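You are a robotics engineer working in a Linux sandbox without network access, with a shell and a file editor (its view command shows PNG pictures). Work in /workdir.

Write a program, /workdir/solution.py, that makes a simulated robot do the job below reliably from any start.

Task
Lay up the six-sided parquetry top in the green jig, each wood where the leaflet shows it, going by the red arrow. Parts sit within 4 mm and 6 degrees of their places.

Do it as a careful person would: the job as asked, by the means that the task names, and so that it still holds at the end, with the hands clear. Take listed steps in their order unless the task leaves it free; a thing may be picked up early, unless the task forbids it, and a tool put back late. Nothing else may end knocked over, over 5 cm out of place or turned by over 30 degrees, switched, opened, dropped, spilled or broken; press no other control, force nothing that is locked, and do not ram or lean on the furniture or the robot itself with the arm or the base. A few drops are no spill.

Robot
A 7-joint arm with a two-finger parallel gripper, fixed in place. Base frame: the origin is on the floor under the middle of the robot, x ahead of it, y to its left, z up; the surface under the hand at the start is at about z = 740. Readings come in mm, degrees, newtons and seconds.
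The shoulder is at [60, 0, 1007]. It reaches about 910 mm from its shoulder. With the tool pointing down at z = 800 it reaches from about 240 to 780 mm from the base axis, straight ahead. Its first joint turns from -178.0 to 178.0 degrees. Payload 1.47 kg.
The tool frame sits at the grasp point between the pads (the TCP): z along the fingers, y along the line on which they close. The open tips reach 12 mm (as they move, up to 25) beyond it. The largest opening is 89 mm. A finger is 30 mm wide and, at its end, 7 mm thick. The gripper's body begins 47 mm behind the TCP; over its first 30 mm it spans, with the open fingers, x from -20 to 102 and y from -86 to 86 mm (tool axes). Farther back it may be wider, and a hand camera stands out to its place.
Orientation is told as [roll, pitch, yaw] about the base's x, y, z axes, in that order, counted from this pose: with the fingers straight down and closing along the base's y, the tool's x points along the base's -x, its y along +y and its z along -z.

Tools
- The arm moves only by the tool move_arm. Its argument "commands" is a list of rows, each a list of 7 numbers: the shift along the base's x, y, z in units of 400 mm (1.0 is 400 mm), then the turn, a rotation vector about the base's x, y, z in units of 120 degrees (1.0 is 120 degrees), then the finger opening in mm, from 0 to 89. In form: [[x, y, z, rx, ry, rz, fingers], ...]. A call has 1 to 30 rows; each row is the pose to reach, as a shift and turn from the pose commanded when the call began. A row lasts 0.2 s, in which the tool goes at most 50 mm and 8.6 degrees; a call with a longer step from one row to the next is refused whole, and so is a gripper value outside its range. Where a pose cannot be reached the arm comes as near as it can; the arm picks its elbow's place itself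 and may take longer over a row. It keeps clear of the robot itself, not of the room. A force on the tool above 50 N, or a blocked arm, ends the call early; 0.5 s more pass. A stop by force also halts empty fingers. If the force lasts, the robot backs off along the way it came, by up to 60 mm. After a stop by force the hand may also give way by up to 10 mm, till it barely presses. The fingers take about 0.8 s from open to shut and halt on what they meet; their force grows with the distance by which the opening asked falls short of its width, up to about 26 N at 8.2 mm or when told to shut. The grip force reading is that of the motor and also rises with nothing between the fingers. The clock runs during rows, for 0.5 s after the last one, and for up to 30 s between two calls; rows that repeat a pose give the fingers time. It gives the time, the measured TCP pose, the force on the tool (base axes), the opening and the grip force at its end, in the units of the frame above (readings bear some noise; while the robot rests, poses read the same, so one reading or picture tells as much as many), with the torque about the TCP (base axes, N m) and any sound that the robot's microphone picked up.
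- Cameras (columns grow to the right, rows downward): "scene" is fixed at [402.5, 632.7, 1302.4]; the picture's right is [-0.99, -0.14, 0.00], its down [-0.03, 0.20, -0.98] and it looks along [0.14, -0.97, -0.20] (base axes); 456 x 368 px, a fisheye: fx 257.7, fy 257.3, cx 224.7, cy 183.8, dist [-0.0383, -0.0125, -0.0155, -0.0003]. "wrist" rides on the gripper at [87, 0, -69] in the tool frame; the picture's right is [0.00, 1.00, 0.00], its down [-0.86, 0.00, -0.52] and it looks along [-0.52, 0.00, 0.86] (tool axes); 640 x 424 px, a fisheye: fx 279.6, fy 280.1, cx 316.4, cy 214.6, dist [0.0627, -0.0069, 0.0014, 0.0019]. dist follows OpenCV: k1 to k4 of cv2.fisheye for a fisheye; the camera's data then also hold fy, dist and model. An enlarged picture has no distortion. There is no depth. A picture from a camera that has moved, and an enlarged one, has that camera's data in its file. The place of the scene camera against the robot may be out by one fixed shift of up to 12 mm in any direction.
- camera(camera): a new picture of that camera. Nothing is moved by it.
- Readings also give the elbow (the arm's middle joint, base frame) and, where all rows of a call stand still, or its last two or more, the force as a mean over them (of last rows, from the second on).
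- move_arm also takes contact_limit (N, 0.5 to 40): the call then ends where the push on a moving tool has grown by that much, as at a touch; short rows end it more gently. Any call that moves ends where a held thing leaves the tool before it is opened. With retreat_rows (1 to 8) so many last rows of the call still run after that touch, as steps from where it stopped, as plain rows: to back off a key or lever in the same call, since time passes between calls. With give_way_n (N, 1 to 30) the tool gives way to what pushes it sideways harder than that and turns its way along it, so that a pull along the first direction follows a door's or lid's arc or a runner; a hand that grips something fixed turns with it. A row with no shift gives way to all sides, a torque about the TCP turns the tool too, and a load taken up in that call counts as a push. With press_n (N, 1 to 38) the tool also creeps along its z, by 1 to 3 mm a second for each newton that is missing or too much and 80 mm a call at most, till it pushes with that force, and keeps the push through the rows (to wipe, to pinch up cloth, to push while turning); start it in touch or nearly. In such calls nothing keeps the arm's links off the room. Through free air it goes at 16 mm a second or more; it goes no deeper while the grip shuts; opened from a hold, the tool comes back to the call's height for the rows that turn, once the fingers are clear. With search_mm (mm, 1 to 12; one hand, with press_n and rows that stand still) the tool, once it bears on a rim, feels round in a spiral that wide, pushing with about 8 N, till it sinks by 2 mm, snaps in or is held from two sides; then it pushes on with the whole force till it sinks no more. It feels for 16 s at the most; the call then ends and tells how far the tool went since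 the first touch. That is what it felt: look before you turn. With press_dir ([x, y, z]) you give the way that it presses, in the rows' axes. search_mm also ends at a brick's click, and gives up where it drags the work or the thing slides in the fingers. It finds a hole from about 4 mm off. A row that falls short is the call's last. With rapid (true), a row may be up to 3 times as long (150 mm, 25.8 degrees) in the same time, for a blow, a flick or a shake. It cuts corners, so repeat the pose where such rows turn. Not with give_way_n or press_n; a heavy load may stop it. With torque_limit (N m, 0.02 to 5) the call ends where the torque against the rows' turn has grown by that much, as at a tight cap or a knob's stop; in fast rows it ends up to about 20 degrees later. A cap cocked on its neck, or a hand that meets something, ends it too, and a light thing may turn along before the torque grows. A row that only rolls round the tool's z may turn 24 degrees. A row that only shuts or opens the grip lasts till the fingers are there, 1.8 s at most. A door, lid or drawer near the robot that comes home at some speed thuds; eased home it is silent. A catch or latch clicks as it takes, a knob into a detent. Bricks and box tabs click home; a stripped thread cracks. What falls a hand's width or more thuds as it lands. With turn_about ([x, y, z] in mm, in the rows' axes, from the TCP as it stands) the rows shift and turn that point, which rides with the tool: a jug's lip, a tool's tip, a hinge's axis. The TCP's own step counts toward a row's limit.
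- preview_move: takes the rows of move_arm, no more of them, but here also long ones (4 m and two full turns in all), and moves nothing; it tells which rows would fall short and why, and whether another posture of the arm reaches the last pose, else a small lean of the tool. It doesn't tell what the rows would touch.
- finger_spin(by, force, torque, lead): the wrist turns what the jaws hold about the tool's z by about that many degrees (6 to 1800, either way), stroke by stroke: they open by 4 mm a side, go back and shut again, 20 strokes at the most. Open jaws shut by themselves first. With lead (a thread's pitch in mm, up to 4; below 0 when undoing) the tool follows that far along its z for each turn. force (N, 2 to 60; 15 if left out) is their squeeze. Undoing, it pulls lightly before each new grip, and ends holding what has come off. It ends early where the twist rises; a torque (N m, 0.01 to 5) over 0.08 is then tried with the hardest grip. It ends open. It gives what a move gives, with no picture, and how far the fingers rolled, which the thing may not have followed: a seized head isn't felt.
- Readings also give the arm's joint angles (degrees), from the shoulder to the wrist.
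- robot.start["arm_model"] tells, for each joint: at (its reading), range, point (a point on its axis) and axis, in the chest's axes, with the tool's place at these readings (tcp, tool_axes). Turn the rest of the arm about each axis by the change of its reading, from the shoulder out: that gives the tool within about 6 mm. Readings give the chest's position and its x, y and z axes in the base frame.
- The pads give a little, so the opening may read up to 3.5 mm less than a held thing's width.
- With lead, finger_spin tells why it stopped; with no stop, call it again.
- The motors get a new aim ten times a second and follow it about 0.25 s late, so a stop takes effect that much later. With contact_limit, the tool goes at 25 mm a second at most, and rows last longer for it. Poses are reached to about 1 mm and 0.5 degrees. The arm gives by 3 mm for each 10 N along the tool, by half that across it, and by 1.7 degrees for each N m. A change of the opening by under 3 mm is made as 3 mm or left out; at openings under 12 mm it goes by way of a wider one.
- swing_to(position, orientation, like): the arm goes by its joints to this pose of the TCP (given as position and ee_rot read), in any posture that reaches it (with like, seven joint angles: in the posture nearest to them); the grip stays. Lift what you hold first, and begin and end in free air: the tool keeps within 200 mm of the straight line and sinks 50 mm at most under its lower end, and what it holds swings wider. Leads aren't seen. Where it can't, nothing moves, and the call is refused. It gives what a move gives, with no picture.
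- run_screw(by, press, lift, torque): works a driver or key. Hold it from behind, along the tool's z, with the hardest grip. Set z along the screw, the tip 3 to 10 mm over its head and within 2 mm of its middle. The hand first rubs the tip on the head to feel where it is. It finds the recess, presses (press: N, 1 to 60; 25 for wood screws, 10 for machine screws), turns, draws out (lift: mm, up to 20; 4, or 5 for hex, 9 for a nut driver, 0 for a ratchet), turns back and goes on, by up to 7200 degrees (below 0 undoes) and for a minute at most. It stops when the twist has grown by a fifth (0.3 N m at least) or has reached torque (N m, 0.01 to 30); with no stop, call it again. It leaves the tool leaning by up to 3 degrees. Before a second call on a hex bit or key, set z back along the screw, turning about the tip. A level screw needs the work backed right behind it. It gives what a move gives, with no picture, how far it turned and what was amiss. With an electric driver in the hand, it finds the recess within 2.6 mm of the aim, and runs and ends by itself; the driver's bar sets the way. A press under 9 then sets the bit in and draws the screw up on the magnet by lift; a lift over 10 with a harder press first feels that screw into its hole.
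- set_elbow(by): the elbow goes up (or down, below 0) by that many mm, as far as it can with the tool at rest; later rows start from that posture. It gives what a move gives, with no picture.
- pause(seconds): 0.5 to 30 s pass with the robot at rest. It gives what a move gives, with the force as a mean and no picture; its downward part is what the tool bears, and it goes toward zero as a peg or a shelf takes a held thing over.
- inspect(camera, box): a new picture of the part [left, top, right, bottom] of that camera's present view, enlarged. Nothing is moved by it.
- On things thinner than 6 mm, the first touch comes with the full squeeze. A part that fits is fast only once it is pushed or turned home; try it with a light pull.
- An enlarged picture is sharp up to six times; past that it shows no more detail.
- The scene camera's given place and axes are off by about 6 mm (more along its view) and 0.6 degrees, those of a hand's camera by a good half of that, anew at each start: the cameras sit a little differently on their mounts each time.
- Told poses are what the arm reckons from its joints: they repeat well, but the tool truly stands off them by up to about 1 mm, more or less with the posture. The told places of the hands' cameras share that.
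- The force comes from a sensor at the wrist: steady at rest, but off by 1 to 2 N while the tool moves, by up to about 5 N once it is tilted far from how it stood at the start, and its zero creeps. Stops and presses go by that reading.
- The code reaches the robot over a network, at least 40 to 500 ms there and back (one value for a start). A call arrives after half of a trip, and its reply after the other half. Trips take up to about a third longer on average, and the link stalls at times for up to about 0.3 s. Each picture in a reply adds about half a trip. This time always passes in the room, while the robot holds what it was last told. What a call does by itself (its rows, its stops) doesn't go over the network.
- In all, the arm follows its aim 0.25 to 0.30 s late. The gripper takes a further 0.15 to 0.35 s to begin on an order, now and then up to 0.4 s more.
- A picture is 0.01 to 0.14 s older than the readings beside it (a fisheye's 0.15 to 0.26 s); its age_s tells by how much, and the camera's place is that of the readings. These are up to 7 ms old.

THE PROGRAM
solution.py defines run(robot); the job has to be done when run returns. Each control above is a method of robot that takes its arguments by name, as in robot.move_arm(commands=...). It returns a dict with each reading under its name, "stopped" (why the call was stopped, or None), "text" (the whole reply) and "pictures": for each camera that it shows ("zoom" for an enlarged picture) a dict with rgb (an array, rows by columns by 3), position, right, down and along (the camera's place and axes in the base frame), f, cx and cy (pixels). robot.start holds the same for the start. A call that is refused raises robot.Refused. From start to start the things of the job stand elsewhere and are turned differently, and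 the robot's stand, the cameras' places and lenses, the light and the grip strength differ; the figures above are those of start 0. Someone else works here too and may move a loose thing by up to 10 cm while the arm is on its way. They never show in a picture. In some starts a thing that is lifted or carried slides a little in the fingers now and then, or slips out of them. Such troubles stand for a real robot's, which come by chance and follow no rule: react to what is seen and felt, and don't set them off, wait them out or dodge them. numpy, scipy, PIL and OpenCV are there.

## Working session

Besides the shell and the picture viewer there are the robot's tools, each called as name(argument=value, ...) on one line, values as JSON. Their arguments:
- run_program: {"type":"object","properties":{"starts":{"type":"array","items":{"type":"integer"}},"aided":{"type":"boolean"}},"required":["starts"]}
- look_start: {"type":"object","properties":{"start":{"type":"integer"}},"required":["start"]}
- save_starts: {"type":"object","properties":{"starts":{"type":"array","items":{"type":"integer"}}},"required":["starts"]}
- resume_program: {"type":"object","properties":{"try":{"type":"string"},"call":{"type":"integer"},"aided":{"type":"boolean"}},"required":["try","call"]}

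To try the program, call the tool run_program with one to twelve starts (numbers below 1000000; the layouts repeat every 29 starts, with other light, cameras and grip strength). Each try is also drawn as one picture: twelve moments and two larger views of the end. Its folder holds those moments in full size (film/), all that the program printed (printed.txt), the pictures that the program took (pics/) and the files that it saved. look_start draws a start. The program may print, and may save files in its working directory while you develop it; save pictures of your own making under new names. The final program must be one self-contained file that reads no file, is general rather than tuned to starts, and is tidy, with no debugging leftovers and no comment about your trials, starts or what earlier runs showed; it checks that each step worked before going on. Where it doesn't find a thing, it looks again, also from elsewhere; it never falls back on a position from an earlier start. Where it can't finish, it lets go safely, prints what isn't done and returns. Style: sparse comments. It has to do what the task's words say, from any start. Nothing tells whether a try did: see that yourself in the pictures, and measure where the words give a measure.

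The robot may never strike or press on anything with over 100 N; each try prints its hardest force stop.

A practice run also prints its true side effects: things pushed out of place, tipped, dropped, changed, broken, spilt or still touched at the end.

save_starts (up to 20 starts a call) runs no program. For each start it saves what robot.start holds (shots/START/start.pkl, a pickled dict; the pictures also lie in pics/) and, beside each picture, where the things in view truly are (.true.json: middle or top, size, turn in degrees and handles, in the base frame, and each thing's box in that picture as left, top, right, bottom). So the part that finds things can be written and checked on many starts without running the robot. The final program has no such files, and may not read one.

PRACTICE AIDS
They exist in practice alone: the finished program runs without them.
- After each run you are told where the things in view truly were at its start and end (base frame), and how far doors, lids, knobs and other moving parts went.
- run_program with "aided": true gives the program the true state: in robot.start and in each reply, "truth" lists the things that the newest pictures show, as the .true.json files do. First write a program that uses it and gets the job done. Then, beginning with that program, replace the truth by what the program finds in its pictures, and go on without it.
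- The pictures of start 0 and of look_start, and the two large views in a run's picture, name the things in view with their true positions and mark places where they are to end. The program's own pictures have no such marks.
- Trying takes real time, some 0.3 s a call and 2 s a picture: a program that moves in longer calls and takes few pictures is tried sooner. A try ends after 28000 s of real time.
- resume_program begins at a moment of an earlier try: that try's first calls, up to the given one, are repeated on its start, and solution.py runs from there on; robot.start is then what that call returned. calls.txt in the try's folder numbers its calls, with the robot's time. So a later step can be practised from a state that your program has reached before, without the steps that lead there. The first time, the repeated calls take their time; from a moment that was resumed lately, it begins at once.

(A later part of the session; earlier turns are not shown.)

```bash
cd /workdir && cat src/60*
```

```text
# ---------------------------------------------------------------- the bench

def hand_spheres(width):
    """The fingers, the hand, its camera and the wrist as spheres (x, y, z, radius) in the tool's frame."""
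    tip, half = tip_reach(width), width / 2
    finger = [(x, out, back, 0) for x in np.linspace(-15, 15, 13)
              for out, back in ((0, 0), (3.7, 0), (7.5, 0), (0, 7), (7.5, 7), (0, 14), (7.5, 14), (0, 21), (14, 21))]
    finger += [(0, 10, 44, 20), (0, 25, 65, 22)]
    return np.array([(x, side * (half + out), tip - back, size) for side in (-1, 1) for x, out, back, size in finger]
                    + [(0, y, -100, 44) for y in (-42, 0, 42)]
                    + [(88, y, -75, 29) for y in (-20, 20)] + [(65, 0, -115, 29)]
                    + [(0, 0, z, 55) for z in (-160, -200, -250, -290)])


class Bench:
    """What is known of the jig, the leaflet and the loose parts, and the looks that tell it."""

    def __init__(self, arm):
        self.arm = arm
        self.jig = self.leaflet = self.handled = None
        self.loose, self.untouched, self.slots, self.laid = [], [], [], {}
        self.table_spots, self.colours = [], {}
        self.unfound, self.balked = Counter(), set()
        self.random = np.random.default_rng(0)

    @property
    def table(self):
        return raised(self.jig, -BOARD_THICK)

    def on_board(self, points, grow):
        local = apply(inverse(self.jig), points)
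        x, y = local[..., 0], local[..., 1]
        return (x > BOARD_X[0] - grow) & (x < BOARD_X[1] + grow) & (abs(y) < BOARD_Y + grow)

    def on_table(self, points, grow=5):
        """Which points lie among places where something has been seen to stand."""
        corners = np.vstack([apply(self.jig, BOARD.corners), *self.table_spots])
        sides = ConvexHull(corners[:, :2]).equations
        return (points[..., :2] @ sides[:, :2].T + sides[:, 2]).max(-1) < grow

    def lies_low(self, part):
        return part.pose[2, 3] < self.table[2, 3] + THICK / 2 + 3

    def lies_flat(self, part):
        return from_upright(part.pose[:, 2]) < 3 and self.lies_low(part)

    def strays(self):
        return [part for part in self.loose if not self.lies_flat(part)]

    def seat(self, slot, part):
        """The slot's pose, turned the way round that is nearer to the part's."""
        return min((self.jig @ slot.pose @ level((0, 0, 0), turn) for turn in part.shape.turns),
                   key=lambda pose: apart(pose, part.pose))

    def askew(self):
        """The slots whose parts lie close to the allowed error or beyond it."""
        errors = {slot: inverse(self.seat(slot, part)) @ part.pose for slot, part in self.laid.items()}
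        return [slot for slot, error in errors.items() if np.linalg.norm(error[:2, 3]) > 3.4 or abs(yaw_of(error)) > 5]

    def take(self, part):
        self.loose = [other for other in self.loose if other is not part]
        self.laid = {slot: other for slot, other in self.laid.items() if other is not part}
        self.handled, self.untouched = part, list(self.loose)

    def recall_face(self):
        """A strip rolls about its length, so the way it pointed in the hand tells which face is its top."""
        if not (self.handled and self.handled.shape is STRIP):
            return
        before, now = ([part for part in parts if part.shape is STRIP]
                       for parts in ([self.handled] + self.untouched, self.loose))
        if len(now) == len(before):
            _, heirs = linear_sum_assignment(np.sqrt([[distance(a.pose, b.pose) for b in now] for a in before]))
            part = now[heirs[0]]
            if part.pose[:3, 0] @ self.handled.pose[:3, 0] < -0.7:
                part.pose = part.pose @ frame(turn=(0, 180, 0))

    def height_at(self, points):
        floor = self.jig[2, 3]
        heights = np.select([on_fence(apply(inverse(self.jig), points), 0), self.on_board(points, 0)],
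                            [floor + FENCE_HIGH, floor], floor - BOARD_THICK)
        return np.max([heights] + [part.height_at(points) for part in self.others()], axis=0)

    def others(self, part=None):
        return [other for other in (*self.loose, *self.laid.values()) if other is not part]

    def gaps(self, points, parts):
        """How far the points keep from the jig, the leaflet and these parts."""
        bodies = [(solid, self.jig) for solid in (BOARD, *FENCES)] + [(LEAFLET, self.leaflet)]
        bodies += [(part.shape.sharp, part.pose) for part in parts]
        return np.min([solid.above(apply(inverse(pose), points)).max(-1) for solid, pose in bodies], axis=0)

    def room(self, pose, width, parts):
        """How far the hand keeps from the table, the jig, the leaflet and these parts."""
        spheres = hand_spheres(width)
        centres = apply(pose, spheres[:, :3])
        near = [part for part in parts if distance(part.pose, pose) < 200]
        return float((np.minimum(self.gaps(centres, near), centres[:, 2] - self.table[2, 3]) - spheres[:, 3]).min())

    def clearance(self, pose, width):
        """How far the hand keeps from the leaflet and from the robot's own column."""
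        spheres = hand_spheres(width)
        centres = apply(pose, spheres[:, :3])
        gaps = np.linalg.norm(centres[:, :2] - self.arm.shoulder[:2], axis=1) - 85
        if self.leaflet is not None:
            gaps = np.minimum(gaps, LEAFLET.above(apply(inverse(self.leaflet), centres)).max(1))
        return float((gaps - spheres[:, 3]).min())

    def route(self, goal):
        arm, start = self.arm, self.arm.aim

        def inward(pose, radius):
            moved = pose.copy()
            moved[:2, 3] = (arm.shoulder + radius * unit(arm.bearing(pose)))[:2]
            moved[2, 3] = max(start[2, 3], goal[2, 3])
            return moved

        def margins(pose):
            return np.array([self.clearance(pose, arm.opening) - 30, arm.radius(pose) - 300, arm.slack(pose)])

        def room(stops):
            legs = zip([start] + stops, stops)
            return min((margins(pose) - least).min() for leg in legs for pose in arm.line(*leg, 20))

        least = np.minimum(margins(start), margins(goal)).clip(max=0) - (2, 7, 3)
        straight = arm.line(start, goal, 20)
        middle = inward(straight[len(straight) // 2], 420)
        routes = [[goal], [middle, goal], [inward(start, 450), goal], [inward(goal, 450), goal],
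                  [inward(start, 450), middle, inward(goal, 450), goal]]
        return next((stops for stops in routes if room(stops) >= 0), None) or max(routes, key=room)

    def travel(self, goal, **options):
        """Goes there through free air; True on arrival."""
        self.arm.raise_elbow()
        return self.arm.move(*self.route(goal), **options) and self.arm.off(goal) < 5

    def unwind(self):
        """Brings the arm back into its easy posture, high over the near edge of the table."""
        arm = self.arm
        bearing = arm.bearing(arm.pose)
        place = arm.shoulder * (1, 1, 0) + 380 * unit(bearing) + (0, 0, self.table[2, 3] + 230)
        arm.rise(40)
        self.travel(hand(place, yaw_and_lean(arm.pose)[0]))
        arm.swing(hand(place, bearing + 180))

    def look_from(self, eye, yaw, tilt, points=None):
        arm = self.arm
        goal = arm.eye_at(eye, yaw, tilt)
        while arm.slack(goal) < 0 and arm.radius(goal) > 450:
            goal[:3, 3] -= 10 * unit(arm.bearing(goal))
        self.travel(goal, opening=89, rest=1)
        if arm.off(goal) > 25:
            dbg("UNWIND")
            self.unwind()
            self.travel(goal, rest=1)
        return arm.look(points)

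    def find_jig(self):
        arm = self.arm
        seen = spot_jig(arm.first_view, TABLE_Z)
        for bearing in ([] if seen is None else [arm.bearing(seen)]) + [20, 55, -15, -50, 90, -85]:
            arm.swing(arm.eye_at(arm.shoulder + 520 * unit(bearing) + (0, 0, 120), bearing + 180, 18))
            self.jig = spot_jig(arm.look(), TABLE_Z)
            if self.jig is not None:
                return
        raise Trouble("the jig was not found")

    def measure_jig(self):
        """Feels the board's height, then finds the jig and the camera's mount from a round of views."""
        arm = self.arm
        facing = arm.bearing(self.jig) + 180
        on_board = hand(self.jig[:3, 3] + (0, 0, tip_reach(22)), facing)
        arm.move(raised(on_board, 30), opening=22)
        if arm.move(raised(on_board, -20), step=3, contact_limit=2):
            raise Trouble("the jig's board was not felt")
        self.jig[2, 3] = arm.pose[2, 3] - tip_reach(22)
        arm.move(raised(on_board, 70))
        views = []
        for turn, tilt, height, back in ((0, 31, 280, 20), (0, 0, 170, 70), (-60, 0, 170, 70), (-120, 0, 170, 70),
                                         (-60, 31, 200, 20), (60, 0, 170, 70), (120, 0, 170, 70), (60, 31, 200, 20)):
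            eye = self.jig[:3, 3] - back * unit(facing + turn) + (0, 0, height)
            arm.move(arm.eye_at(eye, facing + turn, tilt), opening=89, rest=1)
            views.append(arm.look(apply(self.jig, circle(135))))
        arm.mount, self.jig, agreement = calibrate(views, self.jig)
        dbg("calibrated", arm.mount[:3, 3], self.jig[:3, 3], yaw_of(self.jig), agreement); keep("cal", M=arm.mount, J=self.jig)
        return agreement > 0.8

    def read_leaflet(self):
        arm = self.arm
        for x, y in ((70, -80), (90, 60), (40, -200), (60, 200)):
            eye = apply(self.jig, (x, y, 270))
            arm.move(arm.eye_at(eye, heading(eye - arm.shoulder) + 180, 50), rest=1)
            leaflet, fit = spot_leaflet(arm.look(), self.table)
            if fit < 0.6:
                continue
            view = arm.look(apply(leaflet @ PLAN, circle(260, 8)))
            leaflet, fit = fit_leaflet(view, leaflet)
            plan = read_plan(view, leaflet) if fit > 0.75 else None
            dbg("leaflet", (inverse(self.jig) @ leaflet)[:3, 3], yaw_of(inverse(self.jig) @ leaflet), fit, plan and "".join(q.kind[0] + str(round(yaw_of(q.pose) / 30) % 6) for q in plan)); keep("leaf", L=leaflet)
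            if plan:
                self.leaflet, self.slots, arm.cast = leaflet, border_plan() + plan, paper_cast(view, leaflet)
                return
        raise Trouble("the leaflet could not be read")

    def update(self, view, middle, radius):
        """Brings the list of loose parts up to date round middle, and returns the patches of wood seen there."""
        def open_table(points):
            card = inverse(self.leaflet)
            local = apply(inverse(self.jig), points)
            return (~self.on_board(points, -5) & ~LEAFLET.hides(apply(card, view.eye), apply(card, points))
                    & (abs(local[..., 0] - 120) < 360) & (abs(local[..., 1]) < 640))

        def in_view(part):
            return (self.lies_flat(part) and np.linalg.norm(part.pose[:2, 3] - middle[:2]) < radius - 15
                    and open_table(part.pose[:3, 3]) and in_sight(view, part.surround(4), strays).mean() > 0.9)

        def refit(part):
            others = [other for other in self.others(part) if distance(other.pose, part.pose) < 150]
            pose, _ = adjust(part_matcher(view, part.shape, others), part.pose, FLAT, (5, 3, 2))
            merit = fit_merit(view, part.shape, pose, others, 0.5)
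            return Part(part.kind, pose, 0.45 + 0.55 * merit if apart(pose, part.pose) < 2 else merit)

        strays = self.strays()
        expected = [part for part in self.loose if in_view(part)]
        patches = wood_patches(view, middle, radius, self.table[2, 3], open_table)
        found = find_parts(view, patches) + [refit(part) for part in expected]
        found = distinct([part for part in found if part.merit > 0.75 and not any(map(part.overlaps, strays))])
        self.loose = found + [part for part in self.loose
                              if part not in expected and not any(part.overlaps(new) for new in found)]
        self.table_spots += [part.pose[:3, 3] for part in found]
        self.colours.update({part.kind: face_colour(view, part) for part in reversed(found)})
        return patches

    def survey(self, round_number):
        """Looks over the whole table; later rounds go closer and follow up wood that no part accounts for."""
        arm, patches = self.arm, []
        side = -1 if round_number % 2 else 1
        for y in np.linspace(-460, 460, 5 + round_number) * side:
            eye = apply(self.jig, (60, y, 330 - 30 * round_number))
            out = eye - arm.shoulder
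            eye[:2] -= out[:2] * max(0.0, 1 - 590 / np.linalg.norm(out[:2]))
            view = self.look_from(eye, (yaw_of(self.jig) + heading(out)) / 2 + 90 * side, 14)
            patches += self.update(view, view.eye, 420)
        dbg("survey", {k: sum(p.kind == k for p in self.loose) for k in ("strip",) + WOODS}, [round(arm.radius(p.pose)) for p in self.loose if p.kind == "walnut"])
        places = [patch.place for patch in sorted(patches, key=lambda patch: -patch.score)
                  if self.on_table(patch.place, 80) and all(part.outside(patch.place) > 12 for part in self.loose)]
        for _ in range(2 * round_number):
            if places and self.missing():
                self.seek_strays(places[0])
                places = [place for place in places if np.linalg.norm(place - places[0]) > 80]

    def open_slots(self):
        return [slot for slot in self.slots if slot not in self.laid]

    def missing(self):
        wanted, there = (Counter(part.kind for part in parts) for parts in (self.open_slots(), self.loose))
        return wanted - there - self.unfound

    def look_round(self, place):
        arm = self.arm
        out = (place - arm.shoulder) * (1, 1, 0)
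        eye = arm.shoulder * (1, 1, 0) + np.clip(np.linalg.norm(out) + 30, 390, 720) * unit(heading(out))
        self.update(self.look_from(eye + (0, 0, self.table[2, 3] + 270), heading(out) + 180, 20), place, 220)
        for look, where in ((self.seek_strays, place), (self.survey, 0), (self.seek_strays, self.jig[:3, 3]),
                            (self.survey, 1)):
            if self.missing():
                look(where)
        self.unfound += self.missing()

    def seek_strays(self, place):
        """Looks from three sides for missing parts that lie anyhow round place."""
        arm = self.arm
        middle = np.array([*place[:2], self.jig[2, 3] + THICK])
        bearing, radius = arm.bearing(frame(middle)), arm.radius(frame(middle))
        above = middle + (np.clip(radius, 450, 690) - radius) * unit(bearing) + (0, 0, 240)
        views = []
        for turn in self.random.uniform(-30, 30) + np.array([60, -60, 180]):
            eye = above + 75 * unit(bearing + turn)
            tilt = 15 + np.clip((middle - eye) @ unit(bearing) / 5, -15, 20)
            views.append(self.look_from(eye, bearing + 180, tilt, middle + circle(160)))
            keep("sview")
        for kind in [kind for kind in self.missing().elements() if kind in self.colours]:
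            near = [part for part in self.others() if distance(part.pose, frame(middle)) < 220]
            keep("stray", kind=kind, colour=self.colours[kind], middle=middle, loose=[(p.kind, p.pose) for p in self.loose], laid=[(p.kind, p.pose) for p in self.laid.values()], slots=[(s.kind, s.pose, s in self.laid) for s in self.slots])
            part = find_stray(views, kind, self.colours[kind], middle, 110, near, self.height_at, self.random)
            dbg("STRAY", kind, part.merit, part.pose[:3, 3], "yaw", yaw_of(part.pose), "tilt", slant(part.pose), "true", near_truth(part))
            # Down on the bare table there is little else that could pass for a part.
            if part.merit > (0.45 if self.lies_low(part) else 0.62):
                self.admit(part)

    def admit(self, part):
        """Counts a found part as laid if it has fallen about into its slot, else as loose."""
        for slot in self.open_slots():
            if (slot.kind == part.kind and slot not in self.balked and apart(self.seat(slot, part), part.pose) < 24
                    and part.pose[2, 3] < self.jig[2, 3] + THICK / 2 + 5):
                self.laid[slot] = part.settled(self.jig[2, 3])
                return
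        for height in (-BOARD_THICK, 0, THICK):
            rest = part.settled(self.jig[2, 3] + height)
            change = (rest.corners() - part.corners())[:, 2]
            if abs(change.mean()) < 4 and np.ptp(change) < 6:
                part = rest
        self.loose.append(part)

    def sight_jig(self, view, parts=()):
        """The jig's pose as it appears from the arm's present posture."""
        parts = [*parts, *(part for part in self.others() if distance(part.pose, self.jig) < 200)]
        jig, match = adjust(lambda pose, reach: match_fences(view, pose, reach, parts),
                            self.jig, (3, 3, 0.001, 0.001, 0.001, 0.5), (3, 2, 1.2, 0.8))
        dbg("sight", len(match.points), match.agreement(jig, 0.5))
        return jig if match.agreement(jig, 0.5) > 0.6 and apart(jig, self.jig) < 4 else self.jig

    def check_jig(self):
        """Looks where the laid parts now lie, and whether a missing one lies in its slot."""
        yaw = yaw_and_lean(self.arm.pose)[0]
        view = self.look_from(self.jig[:3, 3] + (0, 0, 230) - 30 * unit(yaw), yaw, 15, apply(self.jig, circle(135)))
        view.pose = self.jig @ inverse(self.sight_jig(view)) @ view.pose
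        keep("top", laid=[(self.slots.index(s), p.kind, p.pose) for s, p in self.laid.items()], pose=view.pose)
        for slot in self.slots:
            part = self.laid.get(slot) or slot.at(self.jig @ slot.pose)
            sought = slot in self.laid or (slot.kind in self.missing() + self.unfound and slot not in self.balked)
            if sought and in_sight(view, apply(part.pose, part.shape.rim(0)), self.strays()).mean() > 0.85:
                part = track(view, part)
                self.laid.pop(slot, None)
                if part.merit > 0.35 and is_wood(view, part, self.jig):
                    self.laid[slot] = part
        # The closed border shows the middle better than the fences, which lie lower.
        border = [part.pose[:3, 3] for part in self.laid.values() if part.shape is STRIP]
        if len(border) == len(FENCES):
            error = frame(np.clip(self.jig[:3, 3] - np.mean(border, axis=0), -1, 1) * (1, 1, 0))
            self.laid = {slot: part.at(error @ part.pose) for slot, part in self.laid.items()}
        dbg("LAID", *[f"{p.kind[0]}{d[0]:.1f},{d[1]:.1f},{d[5]:.1f}:{p.merit:.1f}:{likeness(face_colour(view, p), self.colours[p.kind]):.1f}" for s, p in self.laid.items() for d in [six(inverse(self.seat(s, p)) @ p.pose)]])
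```

```bash
cd /workdir && cat src/00* src/10* src/30*
```

```text
"""Lays up the six-sided parquetry top in the green jig, following the leaflet.

Lengths are in mm, angles in degrees, and poses are 4 x 4 matrices in the base frame.
"""
import contextlib
import itertools
import math
from collections import Counter, namedtuple

import cv2
import numpy as np
from scipy.optimize import linear_sum_assignment, minimize
from scipy.spatial import ConvexHull
from scipy.spatial.transform import Rotation

TABLE_Z = 740.0
THICK = 20.0
BEVEL_IN, BEVEL_HIGH = 0.8, 1.5
PITCH = 45.0

# The jig's frame: origin in the middle of the board's top, x the way the arrow points.
BOARD_THICK = 9.0
BOARD_X = (-150.0, 142.0)
BOARD_Y = 124.0
FENCE_IN, FENCE_OUT, FENCE_HALF, FENCE_HIGH, FENCE_BEVEL = 100.2, 118.3, 48.1, 8.0, 2.0
ARROW_X = -138.0

WOODS = ("maple", "cherry", "walnut")


class Trouble(Exception):
    """A step did not work out."""


# ---------------------------------------------------------------- geometry

def unit(angle):
    return np.array([math.cos(math.radians(angle)), math.sin(math.radians(angle)), 0.0])


def circle(radius, count=12):
    return np.array([radius * unit(360 * k / count) for k in range(count)])


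def heading(vector):
    return math.degrees(math.atan2(vector[1], vector[0]))


def wrap(angle, period=360.0):
    return (angle + period / 2) % period - period / 2


def frame(place=(0, 0, 0), turn=(0, 0, 0)):
    pose = np.eye(4)
    pose[:3, :3] = cv2.Rodrigues(np.radians(np.asarray(turn, float)))[0]
    pose[:3, 3] = place
    return pose


def level(place, yaw):
    return frame(place, (0, 0, yaw))


def inverse(pose):
    return np.linalg.inv(pose)


def apply(pose, points):
    return np.asarray(points, float) @ pose[:3, :3].T + pose[:3, 3]


def raised(pose, by):
    return frame((0, 0, by)) @ pose


def yaw_of(pose):
    return heading(pose[:, 0])


def turn_between(first, second):
    return Rotation.from_matrix(second[:3, :3] @ first[:3, :3].T).as_rotvec(degrees=True)


def distance(first, second):
    return float(np.linalg.norm(first[:2, 3] - second[:2, 3]))


def apart(first, second):
    """How much two poses differ, with a degree counted as 2 mm."""
    return math.hypot(np.linalg.norm(first[:3, 3] - second[:3, 3]), 2 * np.linalg.norm(turn_between(first, second)))


def between(first, second, share):
    pose = frame(turn=share * turn_between(first, second)) @ first
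    pose[:3, 3] = first[:3, 3] + share * (second[:3, 3] - first[:3, 3])
    return pose


def from_upright(vector):
    return math.degrees(math.acos(max(-1.0, min(1.0, vector[2]))))


def slant(pose):
    """The angle between a pose's z axis and the vertical, up or down."""
    return abs(wrap(from_upright(pose[:, 2]), 180))


def grid(xs, ys, z=0.0):
    x, y = np.meshgrid(xs, ys)
    return np.dstack([x, y, np.full(x.shape, z)])


def spread(start, end, spacing, margin=0.0):
    start, end = np.asarray(start, float), np.asarray(end, float)
    length = np.linalg.norm(end - start)
    count = max(1, round((length - 2 * margin) / spacing))
    along = margin + (np.arange(count) + 0.5) * (length - 2 * margin) / count
    return start + along[:, None] * (end - start) / length


def tip_reach(width):
    """How far the finger tips stand beyond the TCP at this opening."""
    return float(np.interp(width, [0, 22, 38, 50, 60, 75, 89], [24.2, 25.2, 24.4, 22.9, 21.0, 17.1, 12.3]))


# ---------------------------------------------------------------- pictures

def camera_pose(picture):
    pose = frame(picture["position"])
    axes = np.column_stack([picture["right"], picture["down"], picture["along"]])
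    pose[:3, :3] = Rotation.from_matrix(axes).as_matrix()
    return pose


class View:
    """A wrist picture, corrected for the error of the camera's mount and for its colour cast."""

    def __init__(self, picture, tool, width, on_tool, mount, cast=1.0):
        self.rgb = np.float32(np.asarray(picture["rgb"]) / cast)
        self.focal = np.array([picture["f"], picture.get("fy", picture["f"])])
        self.centre = np.array([picture["cx"], picture["cy"]])
        self.fisheye = picture["dist"] if picture.get("model") == "fisheye" else None
        # The told axes are finer than the tool's; the place is tied to the TCP, as the fingers are.
        self.told = camera_pose(picture)
        self.told[:3, 3] = tool[:3, 3] - self.told[:3, :3] @ inverse(on_tool)[:3, 3]
        self.pose = self.told @ mount
        self.tool, self.width = tool, width

    @property
    def eye(self):
        return self.pose[:3, 3]

    def project(self, points):
        local = (points - self.eye) @ self.pose[:3, :3]
        flat = local[..., :2] / np.maximum(local[..., 2:], 1e-3)
        if self.fisheye is not None:
            radius = np.linalg.norm(flat, axis=-1, keepdims=True) + 1e-9
            angle = np.arctan(radius)
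            flat = flat * angle * np.polyval([*self.fisheye[::-1], 1.0], angle ** 2) / radius
        return flat * self.focal + self.centre

    def frames(self, points):
        pixels = self.project(points)
        size = np.array(self.rgb.shape[1::-1])
        inside = ((pixels > 3) & (pixels < size - 4)).all(-1)
        if self.fisheye is not None:
            inside &= np.linalg.norm(pixels - self.centre, axis=-1) < 0.5 * size[0]
        return inside

    def shows(self, points):
        """Which points lie in the picture and are not behind the hand."""
        seen = self.frames(points)
        to_tool = inverse(self.tool)
        eye, local = apply(to_tool, self.eye), apply(to_tool, points)
        for x in (18.0, 0.0, -18.0):
            share = (eye[0] - x) / np.maximum(eye[0] - local[..., 0], 1e-3)
            out = np.abs(eye[1] + share * (local[..., 1] - eye[1])) - self.width / 2
            back = tip_reach(self.width) - eye[2] - share * (local[..., 2] - eye[2])
            finger = (back > -2.5) & (out > -1.5) & (out < 11 + 0.25 * back)
            links = (back > 34) & (out > -1.5 - 1.2 * (back - 34)) & (out < 50 + 0.3 * back)
            seen &= ~((share < 1) & (finger | links | (back > 56)))
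        return seen

    def colours(self, points):
        return sample(self.rgb, self.project(points))


def sample(image, pixels):
    flat = np.clip(pixels, -9, 9999).reshape(-1, 2).astype(np.float32)
    padded = np.resize(flat, (len(flat) // 512 + 1, 512, 2))
    values = cv2.remap(image, padded, None, cv2.INTER_LINEAR, borderMode=cv2.BORDER_REPLICATE)
    return values.reshape(-1, *image.shape[2:])[:len(flat)].reshape(pixels.shape[:-1] + image.shape[2:])


def warmth(rgb):
    return np.log((rgb[..., 0] + 12) / (rgb[..., 2] + 12))


def redness(rgb):
    return np.log((rgb[..., 0] + 12) / (rgb[..., 1] + 12))


def lightness(rgb):
    return np.log(rgb.mean(-1) + 12)


def likeness(rgb, colour):
    """From 0 to 1: how alike the colours are, given that glare washes a hue out."""
    def traits(shade):
        hue_left = np.interp(shade.mean(-1), [130, 200, 240], [1, 0.72, 0.4])
        return warmth(shade) / hue_left / 0.35, redness(shade) / hue_left / 0.16, lightness(shade) / 1.2

    return np.exp(-sum((first - second) ** 2 for first, second in zip(traits(rgb), traits(colour))))


# ---------------------------------------------------------------- the parts

FLAT = (50, 50, 0.01, 0.01, 0.01, 50)


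class Shape:
    """A bevelled prism about its middle; a grip is the normal and the distance of two parallel faces."""

    def __init__(self, outline, across, sides, turns):
        self.outline, self.across, self.turns = np.array(outline, float), across, turns
        self.grips = [(unit(angle), across) for angle in sides] + [(np.array([0.0, 0.0, 1.0]), THICK)]
        high = THICK / 2
        self.solid = Solid(np.vstack([self.ring(0, BEVEL_HIGH - high), self.ring(0, high - BEVEL_HIGH),
                                      self.ring(-BEVEL_IN, -high), self.ring(-BEVEL_IN, high)]))
        self.sharp = Solid(np.vstack([self.ring(-BEVEL_IN / 2, side * (high - BEVEL_HIGH / 2)) for side in (-1, 1)]))
        face = grid(np.arange(-60, 60, 3), np.arange(-30, 30, 3), high).reshape(-1, 3)
        self.face = face[self.outside(face) < -3]

    @property
    def normals(self):
        ways = np.roll(self.outline, -1, 0) - self.outline
        return ways[:, ::-1] * (1, -1) / np.linalg.norm(ways, axis=1, keepdims=True)

    def ring(self, grow, z):
        after, before = self.normals, np.roll(self.normals, 1, 0)
        corners = self.outline + grow * (after + before) / (1 + (after * before).sum(1, keepdims=True))
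        return np.column_stack([corners, np.full(len(corners), z)])

    def rim(self, grow):
        ring = self.ring(grow, THICK / 2)
        return np.vstack([ring + share * (np.roll(ring, -1, 0) - ring) for share in np.linspace(0.1, 0.9, 8)])

    def side_of(self, points):
        return ((points[..., None, :2] - self.outline) * self.normals).sum(-1).argmax(-1)

    def outside(self, points):
        """How far the points lie outside the outline, seen from above."""
        offsets = points[..., None, :2] - self.outline
        ways = np.roll(self.outline, -1, 0) - self.outline
        share = np.clip((offsets * ways).sum(-1) / (ways ** 2).sum(-1), 0, 1)
        depth = (offsets * self.normals).sum(-1).max(-1)
        return np.where(depth > 0, np.linalg.norm(offsets - share[..., None] * ways, axis=-1).min(-1), depth)


LOZENGE = Shape([(38.4, 0), (0, 22.17), (-38.4, 0), (0, -22.17)], 38.4, (60, 120), (0, 180))
STRIP = Shape([(57.35, -10.75), (44.94, 10.75), (-44.94, 10.75), (-57.35, -10.75)], 21.5, (90,), (0,))


def shape_of(kind):
    return STRIP if kind == "strip" else LOZENGE


class Part:
    def __init__(self, kind, pose, merit=0.0):
        self.kind, self.shape, self.pose, self.merit = kind, shape_of(kind), pose, merit

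    def hides(self, eye, points):
        own = inverse(self.pose)
        return self.shape.solid.hides(apply(own, eye), apply(own, points))

    def outside(self, points):
        return self.shape.sharp.above(apply(inverse(self.pose), points)).max(-1)

    def height_at(self, points):
        """The height of its upper side over these points, or 0 beside it."""
        faces = self.shape.sharp.faces @ inverse(self.pose)
        rise = np.where(abs(faces[:, 2]) < 1e-6, 1e-6, faces[:, 2])
        heights = -(points[..., :2] @ faces[:, :2].T + faces[:, 3]) / rise
        top, bottom = heights[..., rise > 0].min(-1), heights[..., rise < 0].max(-1)
        return top * (top > bottom)

    def settled(self, floor_z):
        """The part resting at this height on the face that points down most."""
        normals = self.shape.sharp.faces[:, :3] @ self.pose[:3, :3].T
        turn, _ = Rotation.align_vectors([(0, 0, -1)], [normals[normals[:, 2].argmin()]])
        pose = self.pose.copy()
        pose[:3, :3] = turn.as_matrix() @ pose[:3, :3]
        return self.at(raised(pose, floor_z - self.at(pose).bottom()))

    def overlaps(self, other):
        return np.mean(other.height_at(apply(self.pose, self.shape.face)) > 0) > 0.1

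    def corners(self):
        return apply(self.pose, self.shape.solid.corners)

    def bottom(self):
        return self.corners()[:, 2].min()

    def at(self, pose):
        return Part(self.kind, pose, self.merit)

    def surround(self, margin):
        return apply(self.pose, np.vstack([self.shape.ring(0, 0) + shift for shift in circle(margin, 8)]))


def part_matcher(view, shape, others=()):
    def matcher(pose, reach):
        eye = apply(inverse(pose), view.eye)
        outline, creases = shape.solid.edges(eye, 1), shape.sharp.edges(eye, 2)
        points, ways = (np.vstack(pair) for pair in zip(outline, creases))
        on_outline = np.arange(len(points)) < len(outline[0])
        # A side's lower edge is often lost in its shadow, and its upper edge may be lit like the face.
        paired = (abs(ways[:, 2]) < 0.5) & (~on_outline | (points[:, 2] * eye[2] < 0))
        twins = np.where(paired[:, None], points * (1, 1, -1), points)
        seen = in_sight(view, apply(pose, points), others)
        match = Match(view, pose, points[seen], ways[seen], reach, on_outline[seen], twins[seen])
        match.share_seen = seen.mean()
        return match
    return matcher


def bevel_matcher(view, shape):
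    """For close-ups, in which both edges of a bevel show."""
    def matcher(pose, reach):
        eye = apply(inverse(pose), view.eye)
        outline, creases = shape.solid.edges(eye, 1), shape.solid.edges(eye, 2)
        points, ways = (np.vstack(pair) for pair in zip(outline, creases))
        across = np.column_stack([BEVEL_IN * shape.normals[shape.side_of(points)], np.full(len(points), -BEVEL_HIGH)])
        paired = (np.arange(len(points)) >= len(outline[0])) & (abs(ways[:, 2]) < 0.5) & (points[:, 2] > 0)
        twins = points + across * (paired * np.where(points[:, 2] > THICK / 2 - 0.1, 1, -1))[:, None]
        seen = view.frames(apply(pose, points))
        return Match(view, pose, points[seen], ways[seen], reach, twins=twins[seen])
    return matcher


def fit_held(view, part):
    """The part as it sits between the pads, on which it may have slid and turned."""
    pivot = view.tool @ frame((0, 0, 20))

    def fit(slide, sink, pitch, reaches):
        pose = pivot @ frame((slide, 0, sink), (0, pitch, 0)) @ inverse(pivot) @ part.pose
        pose, match = adjust(bevel_matcher(view, part.shape), pose, [5] * 6, reaches)
        good, side = (match.weight > 0.1) & (abs(match.errors(pose)) < 0.2), part.shape.side_of(match.points)
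        return Part(part.kind, pose, np.mean([good[side == k].sum() / max((side == k).sum(), 1) for k in range(4)]))

    def polish(best):
        for _ in range(4):
            moved = inverse(pivot) @ best.pose @ inverse(part.pose) @ pivot
            state, before = np.array([moved[0, 3], moved[2, 3], turn_between(np.eye(4), moved)[1]]), best.merit
            best = clearest(fit(*state + hop, (1, 0.7, 0.5, 0.4, 0.3))
                            for hop in itertools.product((0, -1.3, 1.3), (0, -1.8, 1.8), (0, -2, 2)))
            if best.merit < before + 0.04 or best.merit > 0.85:
                break
        return best

    slid = clearest(fit(*guess, (4, 3, 2, 1, 0.6, 0.4))
                    for guess in itertools.product((0, -6, 6), (0, 5), (0, -10, 10)))
    return clearest([polish(Part(part.kind, part.pose)), polish(slid)])


def clearest(parts):
    return max(parts, key=lambda part: part.merit)


def fit_merit(view, shape, pose, others=(), least_seen=0.75):
    """From 0 to 1: how well the picture bears out every side of a part at this pose."""
    match = part_matcher(view, shape, others)(pose, 2.5)
    if match.share_seen < least_seen:
        return 0.0
    good = (match.weight > 0.5) & (abs(match.errors(pose)) < 0.7 + 0.7 / match.scale)
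    side = shape.side_of(match.points)
    upper, lower = match.points[:, 2] > 0.4 * THICK, match.points[:, 2] < -0.4 * THICK
    shares = [[good[(side == k) & rim].mean() for rim in (upper, lower) if ((side == k) & rim).sum() > 3]
              for k in range(len(shape.outline))]
    shares = [max(pair) for pair in shares if pair]
    return float(np.mean(shares) + min(shares)) / 2 - 0.1 * (4 - len(shares)) if shares else 0.0


def face_colour(view, part):
    return np.median(view.colours(apply(part.pose, part.shape.face)), axis=0)


def is_wood(view, part, jig):
    """Whether a face in the jig is wood and not the green board, going by its colour against the fences."""
    fences = [apply(level((0, 0, FENCE_HIGH), angle), (FENCE_OUT - 4, y, 0))
              for angle in FENCE_ANGLES for y in range(-20, 21, 5)]
    face, fence = face_colour(view, part), np.median(view.colours(apply(jig, fences)), axis=0)
    red, light = (measure(face) - measure(fence) for measure in (redness, lightness))
    return light + 2.5 * red > -0.6


def track(view, part):
    """A level part where its face now shows, close to where it was; the merit tells how clearly."""
    colour, pose = face_colour(view, part), part.pose
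    rims = np.array([part.shape.rim(grow) for grow in (-2.2, -1.3, -0.3, 0.4)])
    for step in (2.0, 1.0, 0.4, 0.15):
        span = step * np.arange(-4, 5)
        turned, shifts = [pose @ level((0, 0, 0), 1.4 * turn) for turn in span], grid(span, span).reshape(-1, 3)
        points = np.array([apply(trial, rims) for trial in turned])[:, None] + shifts[:, None, None]
        unlike = np.tanh(np.linalg.norm(np.log((view.colours(points) + 12) / (colour + 12)), axis=-1) / 0.6)
        merits = unlike.mean(-1) @ (-0.5, -0.5, 0.5, 0.5)
        turn, shift = np.unravel_index(merits.argmax(), merits.shape)
        pose = frame(shifts[shift]) @ turned[turn]
    return Part(part.kind, pose, merits.max())


Patch = namedtuple("Patch", "score shape place yaw")


def wood_patches(view, middle, radius, floor_z, allowed):
    """Patches of wood of about a part's size within radius of middle, the clearest first."""
    span = np.arange(-radius - 80, radius + 80, 3.0)
    points = grid(middle[0] + span, middle[1] + span, floor_z + THICK / 2)
    rgb, seen = view.colours(points), view.shows(points)
    wanted = seen & allowed(points) & (np.linalg.norm(points[..., :2] - middle[:2], axis=-1) < radius)
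    if not wanted.any():
        return []
    wood = warmth(rgb) + 0.25 * np.maximum(lightness(rgb), np.median(lightness(rgb)[seen]))
    wood[~seen] = np.median(wood[seen])
    ground = cv2.medianBlur(np.clip(100 * wood, 0, 255).astype(np.uint8), 51) / 100
    wood = np.clip((wood - ground - 0.05) / 0.2, 0, 1).astype(np.float32)
    window = grid(*[np.arange(-27, 28) * 3.0] * 2)
    patches = []
    for shape in (LOZENGE, STRIP):
        scores = []
        for yaw in range(0, 180, 10):
            outside = shape.outside(apply(level((0, 0, 0), -yaw), window))
            inner, outer = outside < 0, (outside > 7) & (outside < 17)
            scores.append(cv2.filter2D(wood, -1, inner / inner.sum() - outer / outer.sum()))
        best, yaws = cv2.GaussianBlur(np.max(scores, axis=0), (0, 0), 1.0), 10 * np.argmax(scores, axis=0)
        peaks = (best > 0.3) & (best >= cv2.dilate(best, np.ones((9, 9)))) & wanted
        patches += [Patch(score, shape, place, yaw)
                    for score, place, yaw in zip(best[peaks], points[peaks], yaws[peaks])]
    return sorted(patches, key=lambda patch: -patch.score)


def find_parts(view, patches):
    """The parts that lie flat at these patches."""
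    parts = []
    for _, shape, place, yaw in patches:
        if any(part.merit > 0.9 and part.outside(place) < 0 for part in parts):
            continue
        for turn in ((0, 180) if shape is STRIP else (0, 30, -30, 60, -60, 90)):
            pose, _ = adjust(part_matcher(view, shape), level(place, yaw + turn), FLAT, (10, 7, 4, 2))
            merit = fit_merit(view, shape, pose)
            if merit > 0.5:
                parts.append(Part("strip" if shape is STRIP else wood_of(view, pose), pose, merit))
            if merit > 0.95 and shape is LOZENGE:
                break
    return distinct(parts)


def wood_of(view, pose):
    """Tells a lozenge's wood by its colour against the unshaded table round it."""
    face, around = (view.colours(points[view.shows(points)])
                    for points in (apply(pose, LOZENGE.face), apply(pose, circle(72, 60))))
    face, table = np.median(face, axis=0), np.median(around[around[:, 2] >= np.median(around[:, 2])], axis=0)
    red, light = (measure(face) - measure(table) for measure in (redness, lightness))
    keep("tone", P=pose, t=(0, red, light))
    if light > 2 * red - 0.25:
        return "maple"
    return "cherry" if light + 2.5 * red > 0.5 else "walnut"


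def distinct(parts):
    kept = []
    for part in sorted(parts, key=lambda part: -part.merit):
        if not any(part.overlaps(other) for other in kept):
            kept.append(part)
    return kept
```

```bash
cd /workdir && cat src/50* dev/grain.py dev/g2.py dev/load.py build.sh dev/chaos.py
```

```text
# ---------------------------------------------------------------- the arm

FLIP = np.diag([-1.0, 1.0, -1.0, 1.0])
WRIST_BACK, WRIST_ASIDE = 246.8, 76.0
STRETCH = (180.0, 644.0)


def hand(place, yaw, tilt=0.0):
    """A tool pose whose camera looks along yaw; a tilt turns the camera's view downward."""
    return level(place, yaw) @ frame(turn=(0, tilt, 0)) @ FLIP


def yaw_and_lean(pose):
    upright = (pose @ FLIP)[:3, :3]
    _, _, z, w = Rotation.from_matrix(upright).as_quat()
    yaw = wrap(2 * math.degrees(math.atan2(z, w)))
    return yaw, Rotation.from_matrix(level((0, 0, 0), -yaw)[:3, :3] @ upright).as_rotvec(degrees=True)


class Arm:
    """Moves the tool to absolute poses and keeps the latest readings."""

    def __init__(self, robot):
        self.robot = robot
        self.mount, self.cast = np.eye(4), np.ones(3)
        start = robot.start
        self.shoulder = (np.array(start["chest position"])
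                         + np.array(start["arm_model"]["point"][1]) @ np.array(start["chest axes"]))
        self.opening, self.last_hold = min(start["gripper_width"], 89.0), None
        self.note(start)
        self.aim = self.pose
        self.told_camera = inverse(self.pose) @ camera_pose(start["pictures"]["wrist"])
        self.first_view = self.view(start["pictures"]["wrist"])

    def view(self, picture):
        return View(picture, self.pose, self.width, self.told_camera, self.mount, self.cast)

    def note(self, reply):
        self.reply = reply
        self.pose = frame(reply["position"])
        self.pose[:3, :3] = Rotation.from_euler("xyz", reply["ee_rot"], degrees=True).as_matrix()
        self.pose = self.pose @ FLIP
        self.width, self.force = reply["gripper_width"], np.array(reply["wrist_force"])
        if self.holds:
            self.last_hold = self.pose

    @property
    def holds(self):
        return self.opening == 0 and self.width > 10 and self.reply["grasp_force"] > 6

    @property
    def wound(self):
        """Whether the first joint has drifted far from the tool's bearing, which shifts the told poses."""
        return abs(wrap(self.reply["joint angles"][0] - self.bearing(self.pose))) > 45

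    def bearing(self, pose):
        return heading(pose[:3, 3] - self.shoulder)

    def radius(self, pose):
        return float(np.linalg.norm(pose[:2, 3] - self.shoulder[:2]))

    def wrist(self, pose):
        """About where the last joint stands at this pose."""
        return wrap(180 + self.bearing(pose) - yaw_and_lean(pose)[0])

    def slack(self, pose):
        """How far the arm is from being fully stretched or folded."""
        x, y, z = apply(inverse(pose), self.shoulder)
        stretch = math.hypot(math.hypot(x, y) - WRIST_ASIDE, z + WRIST_BACK)
        return min(stretch - STRETCH[0], STRETCH[1] - stretch)

    def reaches(self, pose):
        return self.slack(pose) > 0 and abs(self.wrist(pose)) < 160

    def twists(self, pose):
        """Whether a steep lean might drive the last joint to its stop."""
        return slant(pose) > 30 and abs(self.wrist(pose)) > 75

    def line(self, start, goal, step):
        """Poses from start to goal, turning the way round that the last joint allows."""
        (yaw, lean), (_, goal_lean) = yaw_and_lean(start), yaw_and_lean(goal)
        turn = wrap(self.bearing(goal) - self.bearing(start)) + self.wrist(start) - self.wrist(goal)
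        shift = goal[:3, 3] - start[:3, 3]
        swing = math.hypot(turn, np.linalg.norm(goal_lean - lean))
        count = max(1, math.ceil(max(np.linalg.norm(shift) / step, swing / 7.2)))
        return [level(start[:3, 3] + s * shift, yaw + s * turn) @ frame(turn=lean + s * (goal_lean - lean)) @ FLIP
                for s in np.arange(1, count + 1) / count]

    def rows(self, poses):
        return [[float(v) for v in (*(pose[:3, 3] - self.aim[:3, 3]) / 400,
                                    *turn_between(self.aim, pose) / 120, self.opening)] for pose in poses]

    def follow(self, poses, **options):
        """Runs through the poses; True if nothing stopped the arm."""
        for first in range(0, len(poses), 30):
            part = poses[first:first + 30]
            self.note(self.robot.move_arm(commands=self.rows(part), **options))
            if self.reply["stopped"]:
                self.aim = self.reached_on([self.aim] + part)
                return False
            if self.off(part[-1]) > 5 and self.free:
                self.aim = self.pose
                return False
            # Rows count from the commanded pose, which is never told: the readings in free air track it.
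            self.aim = between(part[-1], self.pose, 0.5 * self.free)
        return True

    @property
    def free(self):
        return np.linalg.norm(self.force) < 2.5

    def reached_on(self, poses):
        nearest = min((between(start, end, share) for start, end in zip(poses, poses[1:])
                       for share in np.linspace(0, 1, 21)), key=self.off)
        return nearest if self.off(nearest) < 3 else self.pose

    def off(self, pose):
        return apart(self.pose, pose)

    def move(self, *goals, step=40.0, opening=None, rest=0, **options):
        if opening is not None:
            self.opening = opening
        poses = [self.aim]
        for goal in goals:
            poses += self.line(poses[-1], goal, step)
        return self.follow(poses[1:] + poses[-1:] * rest, **options)

    def rise(self, by):
        goal = raised(self.aim, by)
        return self.move(goal, step=25) or self.move(goal, step=25)

    def grip(self, opening):
        self.opening = opening
        self.follow([self.aim] * 2)

    def raise_elbow(self):
        """Brings the elbow back up if it has drifted to one side."""
        sideways = unit(self.bearing(self.pose @ frame((0, 0, -WRIST_BACK))) + 90)
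        if abs((self.reply["elbow"] - self.shoulder) @ sideways) > 100:
            self.note(self.robot.set_elbow(by=300))

    def swing(self, goal):
        """Goes there by the joints, into the posture with the elbow up."""
        turn = Rotation.from_matrix((goal @ FLIP)[:3, :3]).as_euler("xyz", degrees=True)
        self.note(self.robot.swing_to(position=goal[:3, 3].tolist(), orientation=turn.tolist(),
                                      like=[self.bearing(goal), -15, 0, 115, 0, 80, self.wrist(goal)]))
        self.aim = goal if self.off(goal) < 3 else self.pose

    def eye_at(self, eye, yaw, tilt):
        pose = hand((0, 0, 0), yaw, tilt)
        pose[:3, 3] = eye - (pose @ self.told_camera @ self.mount)[:3, 3]
        return pose

    def look(self, points=None):
        """A wrist picture: the whole view, or an enlargement that holds these points."""
        if points is None:
            picture = self.robot.camera(camera="wrist")["pictures"]["wrist"]
        else:
            sight = self.first_view
            pixels = sight.project(apply(sight.pose @ inverse(self.pose @ self.told_camera @ self.mount), points))
            size = np.array(sight.rgb.shape[1::-1])
            low = np.clip(pixels.min(0), sight.centre - 205, size - 60).clip(0)
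            high = np.clip(pixels.max(0), low + 50, np.minimum(size, sight.centre + 205))
            picture = self.robot.inspect(camera="wrist", box=[int(v) for v in (*low, *high)])["pictures"]["zoom"]
        return self.view(picture)


exec(open('/workdir/dev/load.py').read())
import re
def fview(p):
    j=json.load(open(p[:-4]+'.json')); j['rgb']=cv2.imread(p)[:,:,::-1]
    c=camera_pose(j); v=View(j,c,89,np.eye(4),np.eye(4)); v.shows=v.frames; return v
def lastview(run,c,yaw):
    z=max(glob.glob(f'/workdir/runs/{run}/pics/*_zoom.png'),key=lambda p:int(re.search(r'(\d+)_zoom',p)[1]))
    v=fview(z); J=level((*c,749),yaw)
    return v,J
def rect(v,p,k=3):
    r=np.abs(p.shape.outline).max(0)+1
    return v.colours(apply(p.pose,grid(np.arange(-r[0],r[0],1/k),np.arange(-r[1],r[1],1/k),10)))
if __name__=='__main__':
    ims=[]
    R=[('023_start2947',(407,407),45),('023_start2946',(475,100),0),('023_start2939',(425,-100),0),('023_start2944',(475,-50),0)]
    for s in border_plan():
        for run,c,yaw in R:
            v,J=lastview(run,c,yaw)
            p=track(v,s.at(J@s.pose)); im=rect(v,p); g=lightness(im); g=g-lightness(face_colour(v,p))
            ims.append(np.dstack([128+g*900]*3))
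    tile(ims,4)
__name__='x'; exec(open('/workdir/dev/grain.py').read())
K,V=load('024_start2947'); cal=[k for k in K if k['tag']=='cal'][-1]; M,J=cal['M'],cal['J']; T0=V[0].T0
def fv(n):
    p=glob.glob(f'/workdir/runs/023_start2947/pics/{n:03d}_*.png')[0]
    j=json.load(open(p[:-4]+'.json')); j['rgb']=cv2.imread(p)[:,:,::-1]
    return View(j,camera_pose(j)@inverse(T0),89,T0,M)
ims=[]
for n in (72,82,84,89,101,103):
    v=fv(n)
    P=find_parts(v,wood_patches(v,np.array([600,420,750.]),170,740,lambda p:np.ones(p.shape[:2],bool)))
    P=[p for p in P if p.kind=='strip' and distance(p.pose,J)>140]
    print(n,[(p.pose[:2,3].round().tolist(),round(yaw_of(p.pose)),round(p.merit,2)) for p in P])
    for p in (P+P+P)[:2]:
        im=rect(v,p); g=lightness(im)-lightness(face_colour(v,p)); ims.append(np.dstack([128+g*900]*3))
tile(ims,4)
from scipy.optimize import least_squares
import glob,pickle,json,sys,time
for _f in sorted(glob.glob('/workdir/src/*.py')): exec(compile(open(_f).read(),_f,'exec'))
np.set_printoptions(suppress=True,precision=2,linewidth=170)
def tp(r):
    T=frame(r['position']);T[:3,:3]=Rotation.from_euler('xyz',r['ee_rot'],degrees=True).as_matrix()@np.diag([-1.,1,-1]);return T
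def start_view(i):
    s=pickle.load(open(f'/workdir/shots/{i}/start.pkl','rb'))
    return View(s['pictures']['wrist'],tp(s),s['gripper_width'],inverse(tp(s))@camera_pose(s['pictures']['wrist']),np.eye(4))
def truth(i):
    T={}
    for c in ['scene','wrist']:
        for t in json.load(open(f'/workdir/shots/{i%29}/pics/000_{c}.true.json'))['things']: T[(t['name'],tuple(t['centre']))]=t
    return list(T.values())
def tile(ims,n,path='/tmp/a.png',scale=1):
    h=max(i.shape[0] for i in ims);w=max(i.shape[1] for i in ims)
    ims=[np.pad(np.clip(i,0,255).astype('u1'),((0,h-i.shape[0]),(0,w-i.shape[1]),(0,0))) for i in ims]
    while len(ims)%n: ims.append(ims[0]*0)
    im=np.vstack([np.hstack(ims[i:i+n]) for i in range(0,len(ims),n)])[:,:,::-1]
    cv2.imwrite(path,cv2.resize(im,None,fx=scale,fy=scale,interpolation=cv2.INTER_AREA if scale<1 else cv2.INTER_CUBIC))
def load(run):
    out=[];f=open(f'/workdir/runs/{run}/calls.pkl','rb');n=0;views={};last=None;v=None
    while True:
        try: name,k,r=pickle.load(f)
        except EOFError: break
        if name=='keep': k['view']=v;out.append(k);continue
        if name!='start': n+=1
        if isinstance(r,str): continue
        if 'position' in r: last=r
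        for c,p in r.get('pictures',{}).items():
            if c=='scene': continue
            if name!='start': p=dict(p,rgb=cv2.imdecode(p['rgb'],1))
            else: T0=inverse(tp(r))@camera_pose(p)
            v=Lazy(p,last,r.get('truth'));v.T0=T0;views[n]=v
    return out,views
class Lazy:
    def __init__(s,p,last,truth): s.p,s.last,s.truth=p,last,truth
    def __call__(s,mount=np.eye(4)): return View(s.p,tp(s.last),s.last['gripper_width'],s.T0,mount)
def dbg(*a): print(*[np.round(x,2).tolist() if isinstance(x,(np.ndarray,float,np.floating)) else x for x in a])
def six(T): return np.r_[T[:3,3],turn_between(np.eye(4),T)]
def keep(*a,**k): pass
def draw(v,ms=(),k=1):
    im=np.ascontiguousarray(cv2.resize(v.rgb,None,fx=k,fy=k).clip(0,255).astype('u1'))
    for m,pose in ms:
        for a,b,w in zip(v.project(apply(pose,m.points)),m.found,m.weight):
            cv2.circle(im,tuple(int(round(((x+.5)*k-.5)*8)) for x in b),9,(255,0,0) if w>.15 else (255,0,255),-1,cv2.LINE_AA,3)
            cv2.circle(im,tuple(int(round(((x+.5)*k-.5)*8)) for x in a),6,(0,255,0),-1,cv2.LINE_AA,3)
    return im
#!/bin/sh
cd /workdir && cat src/*.py $@ dev/rec.py > solution.py && python3 -m py_compile solution.py
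CHAOS=0.006
```

```bash
cd /workdir && python3 - <<'E'
import glob,re
d='/workdir/runs/026_start2951/'
P=sorted(glob.glob(d+'pics/*.png'),key=lambda p:int(re.search(r'/(\d+)_\w+\.png',p)[1]))[2:]
L=open(d+'calls.txt').read().splitlines()
i=0
for l in L:
    t=''
    if 'camera' in l or 'inspect' in l:
        t=P[i].split('/')[-1]; i+=1
    n=int(l.split()[0]) if l.split()[0].isdigit() else 0
    if 100<n<165: print(l,t)
print(L[:3], len(P), i)
E
ls runs/026_start2951/film; cat runs/026_start2951/pics/158_wrist.json
```

```text
101 186.8 s move_arm 
102 188.7 s move_arm 
103 190.3 s move_arm 
104 191.7 s move_arm 
105 194.7 s move_arm 
106 195.9 s move_arm 
107 196.1 s inspect 133_zoom.png
108 197.6 s camera 134_wrist.png
109 199.3 s move_arm 
110 202.5 s move_arm 
111 204.2 s move_arm 
112 205.8 s move_arm 
113 206.9 s move_arm 
114 208.3 s move_arm 
115 210.8 s move_arm 
116 212.0 s move_arm 
117 213.8 s move_arm 
118 214.1 s inspect 146_zoom.png
119 220.1 s move_arm 
120 220.4 s camera 148_wrist.png
121 224.0 s move_arm 
122 226.0 s move_arm 
123 232.2 s move_arm 
124 233.2 s move_arm 
125 234.6 s move_arm 
126 236.8 s set_elbow 
127 239.5 s move_arm 
128 239.7 s camera 158_wrist.png
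129 247.1 s move_arm 
130 248.7 s move_arm 
131 250.7 s move_arm 
132 252.5 s move_arm 
133 253.8 s move_arm 
134 258.4 s move_arm 
135 259.6 s move_arm 
136 262.1 s move_arm 
137 263.7 s move_arm 
138 265.4 s move_arm 
139 266.8 s move_arm 
140 270.2 s move_arm 
141 270.5 s camera 173_wrist.png
142 272.4 s move_arm 
143 272.8 s inspect 175_zoom.png
144 274.7 s move_arm 
145 274.9 s inspect 177_zoom.png
146 276.8 s move_arm 
147 277.1 s inspect 179_zoom.png
148 288.9 s move_arm 
149 290.5 s move_arm 
150 292.5 s move_arm 
151 294.4 s move_arm 
152 295.7 s move_arm 
153 298.1 s move_arm 
154 299.4 s move_arm 
155 301.6 s move_arm 
156 303.2 s move_arm 
157 304.8 s move_arm 
158 306.2 s move_arm 
159 309.6 s move_arm 
160 309.9 s camera 194_wrist.png
161 313.2 s move_arm 
162 313.4 s camera 196_wrist.png
163 316.1 s move_arm 
164 318.1 s move_arm 
['1 3.5 s swing_to', '2 3.7 s camera', '3 6.0 s move_arm'] 105 105
00_0s.png
01_37s.png
02_65s.png
03_104s.png
04_151s.png
05_214s.png
06_267s.png
07_380s.png
08_525s.png
09_684s.png
10_760s.png
11_872s.png
{"position": [764.5, -134.9, 1008.0], "right": [-0.1934, -0.9812, -0.0027], "down": [-0.9636, 0.1894, 0.1887], "along": [-0.1846, 0.039, -0.982], "f": 279.6, "cx": 316.4, "cy": 214.6, "fy": 280.1, "dist": [0.0627, -0.0069, 0.0014, 0.0019], "model": "fisheye", "age_s": 0.192}
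```

```bash
cd /workdir && python3 - <<'E'
import cv2,numpy as np
d='/workdir/runs/026_start2951/'
a=cv2.imread(d+'film/06_267s.png'); print(a.shape)
b=cv2.imread(d+'pics/158_wrist.png')[130:290,230:450]; b=cv2.resize(b,None,fx=4,fy=4,interpolation=cv2.INTER_CUBIC)
h=max(a.shape[0],b.shape[0])
cv2.imwrite('/tmp/a.png',np.hstack([np.pad(i,((0,h-i.shape[0]),(0,0),(0,0))) for i in (a,b)]))
E
```

```text
(400, 640, 3)
```

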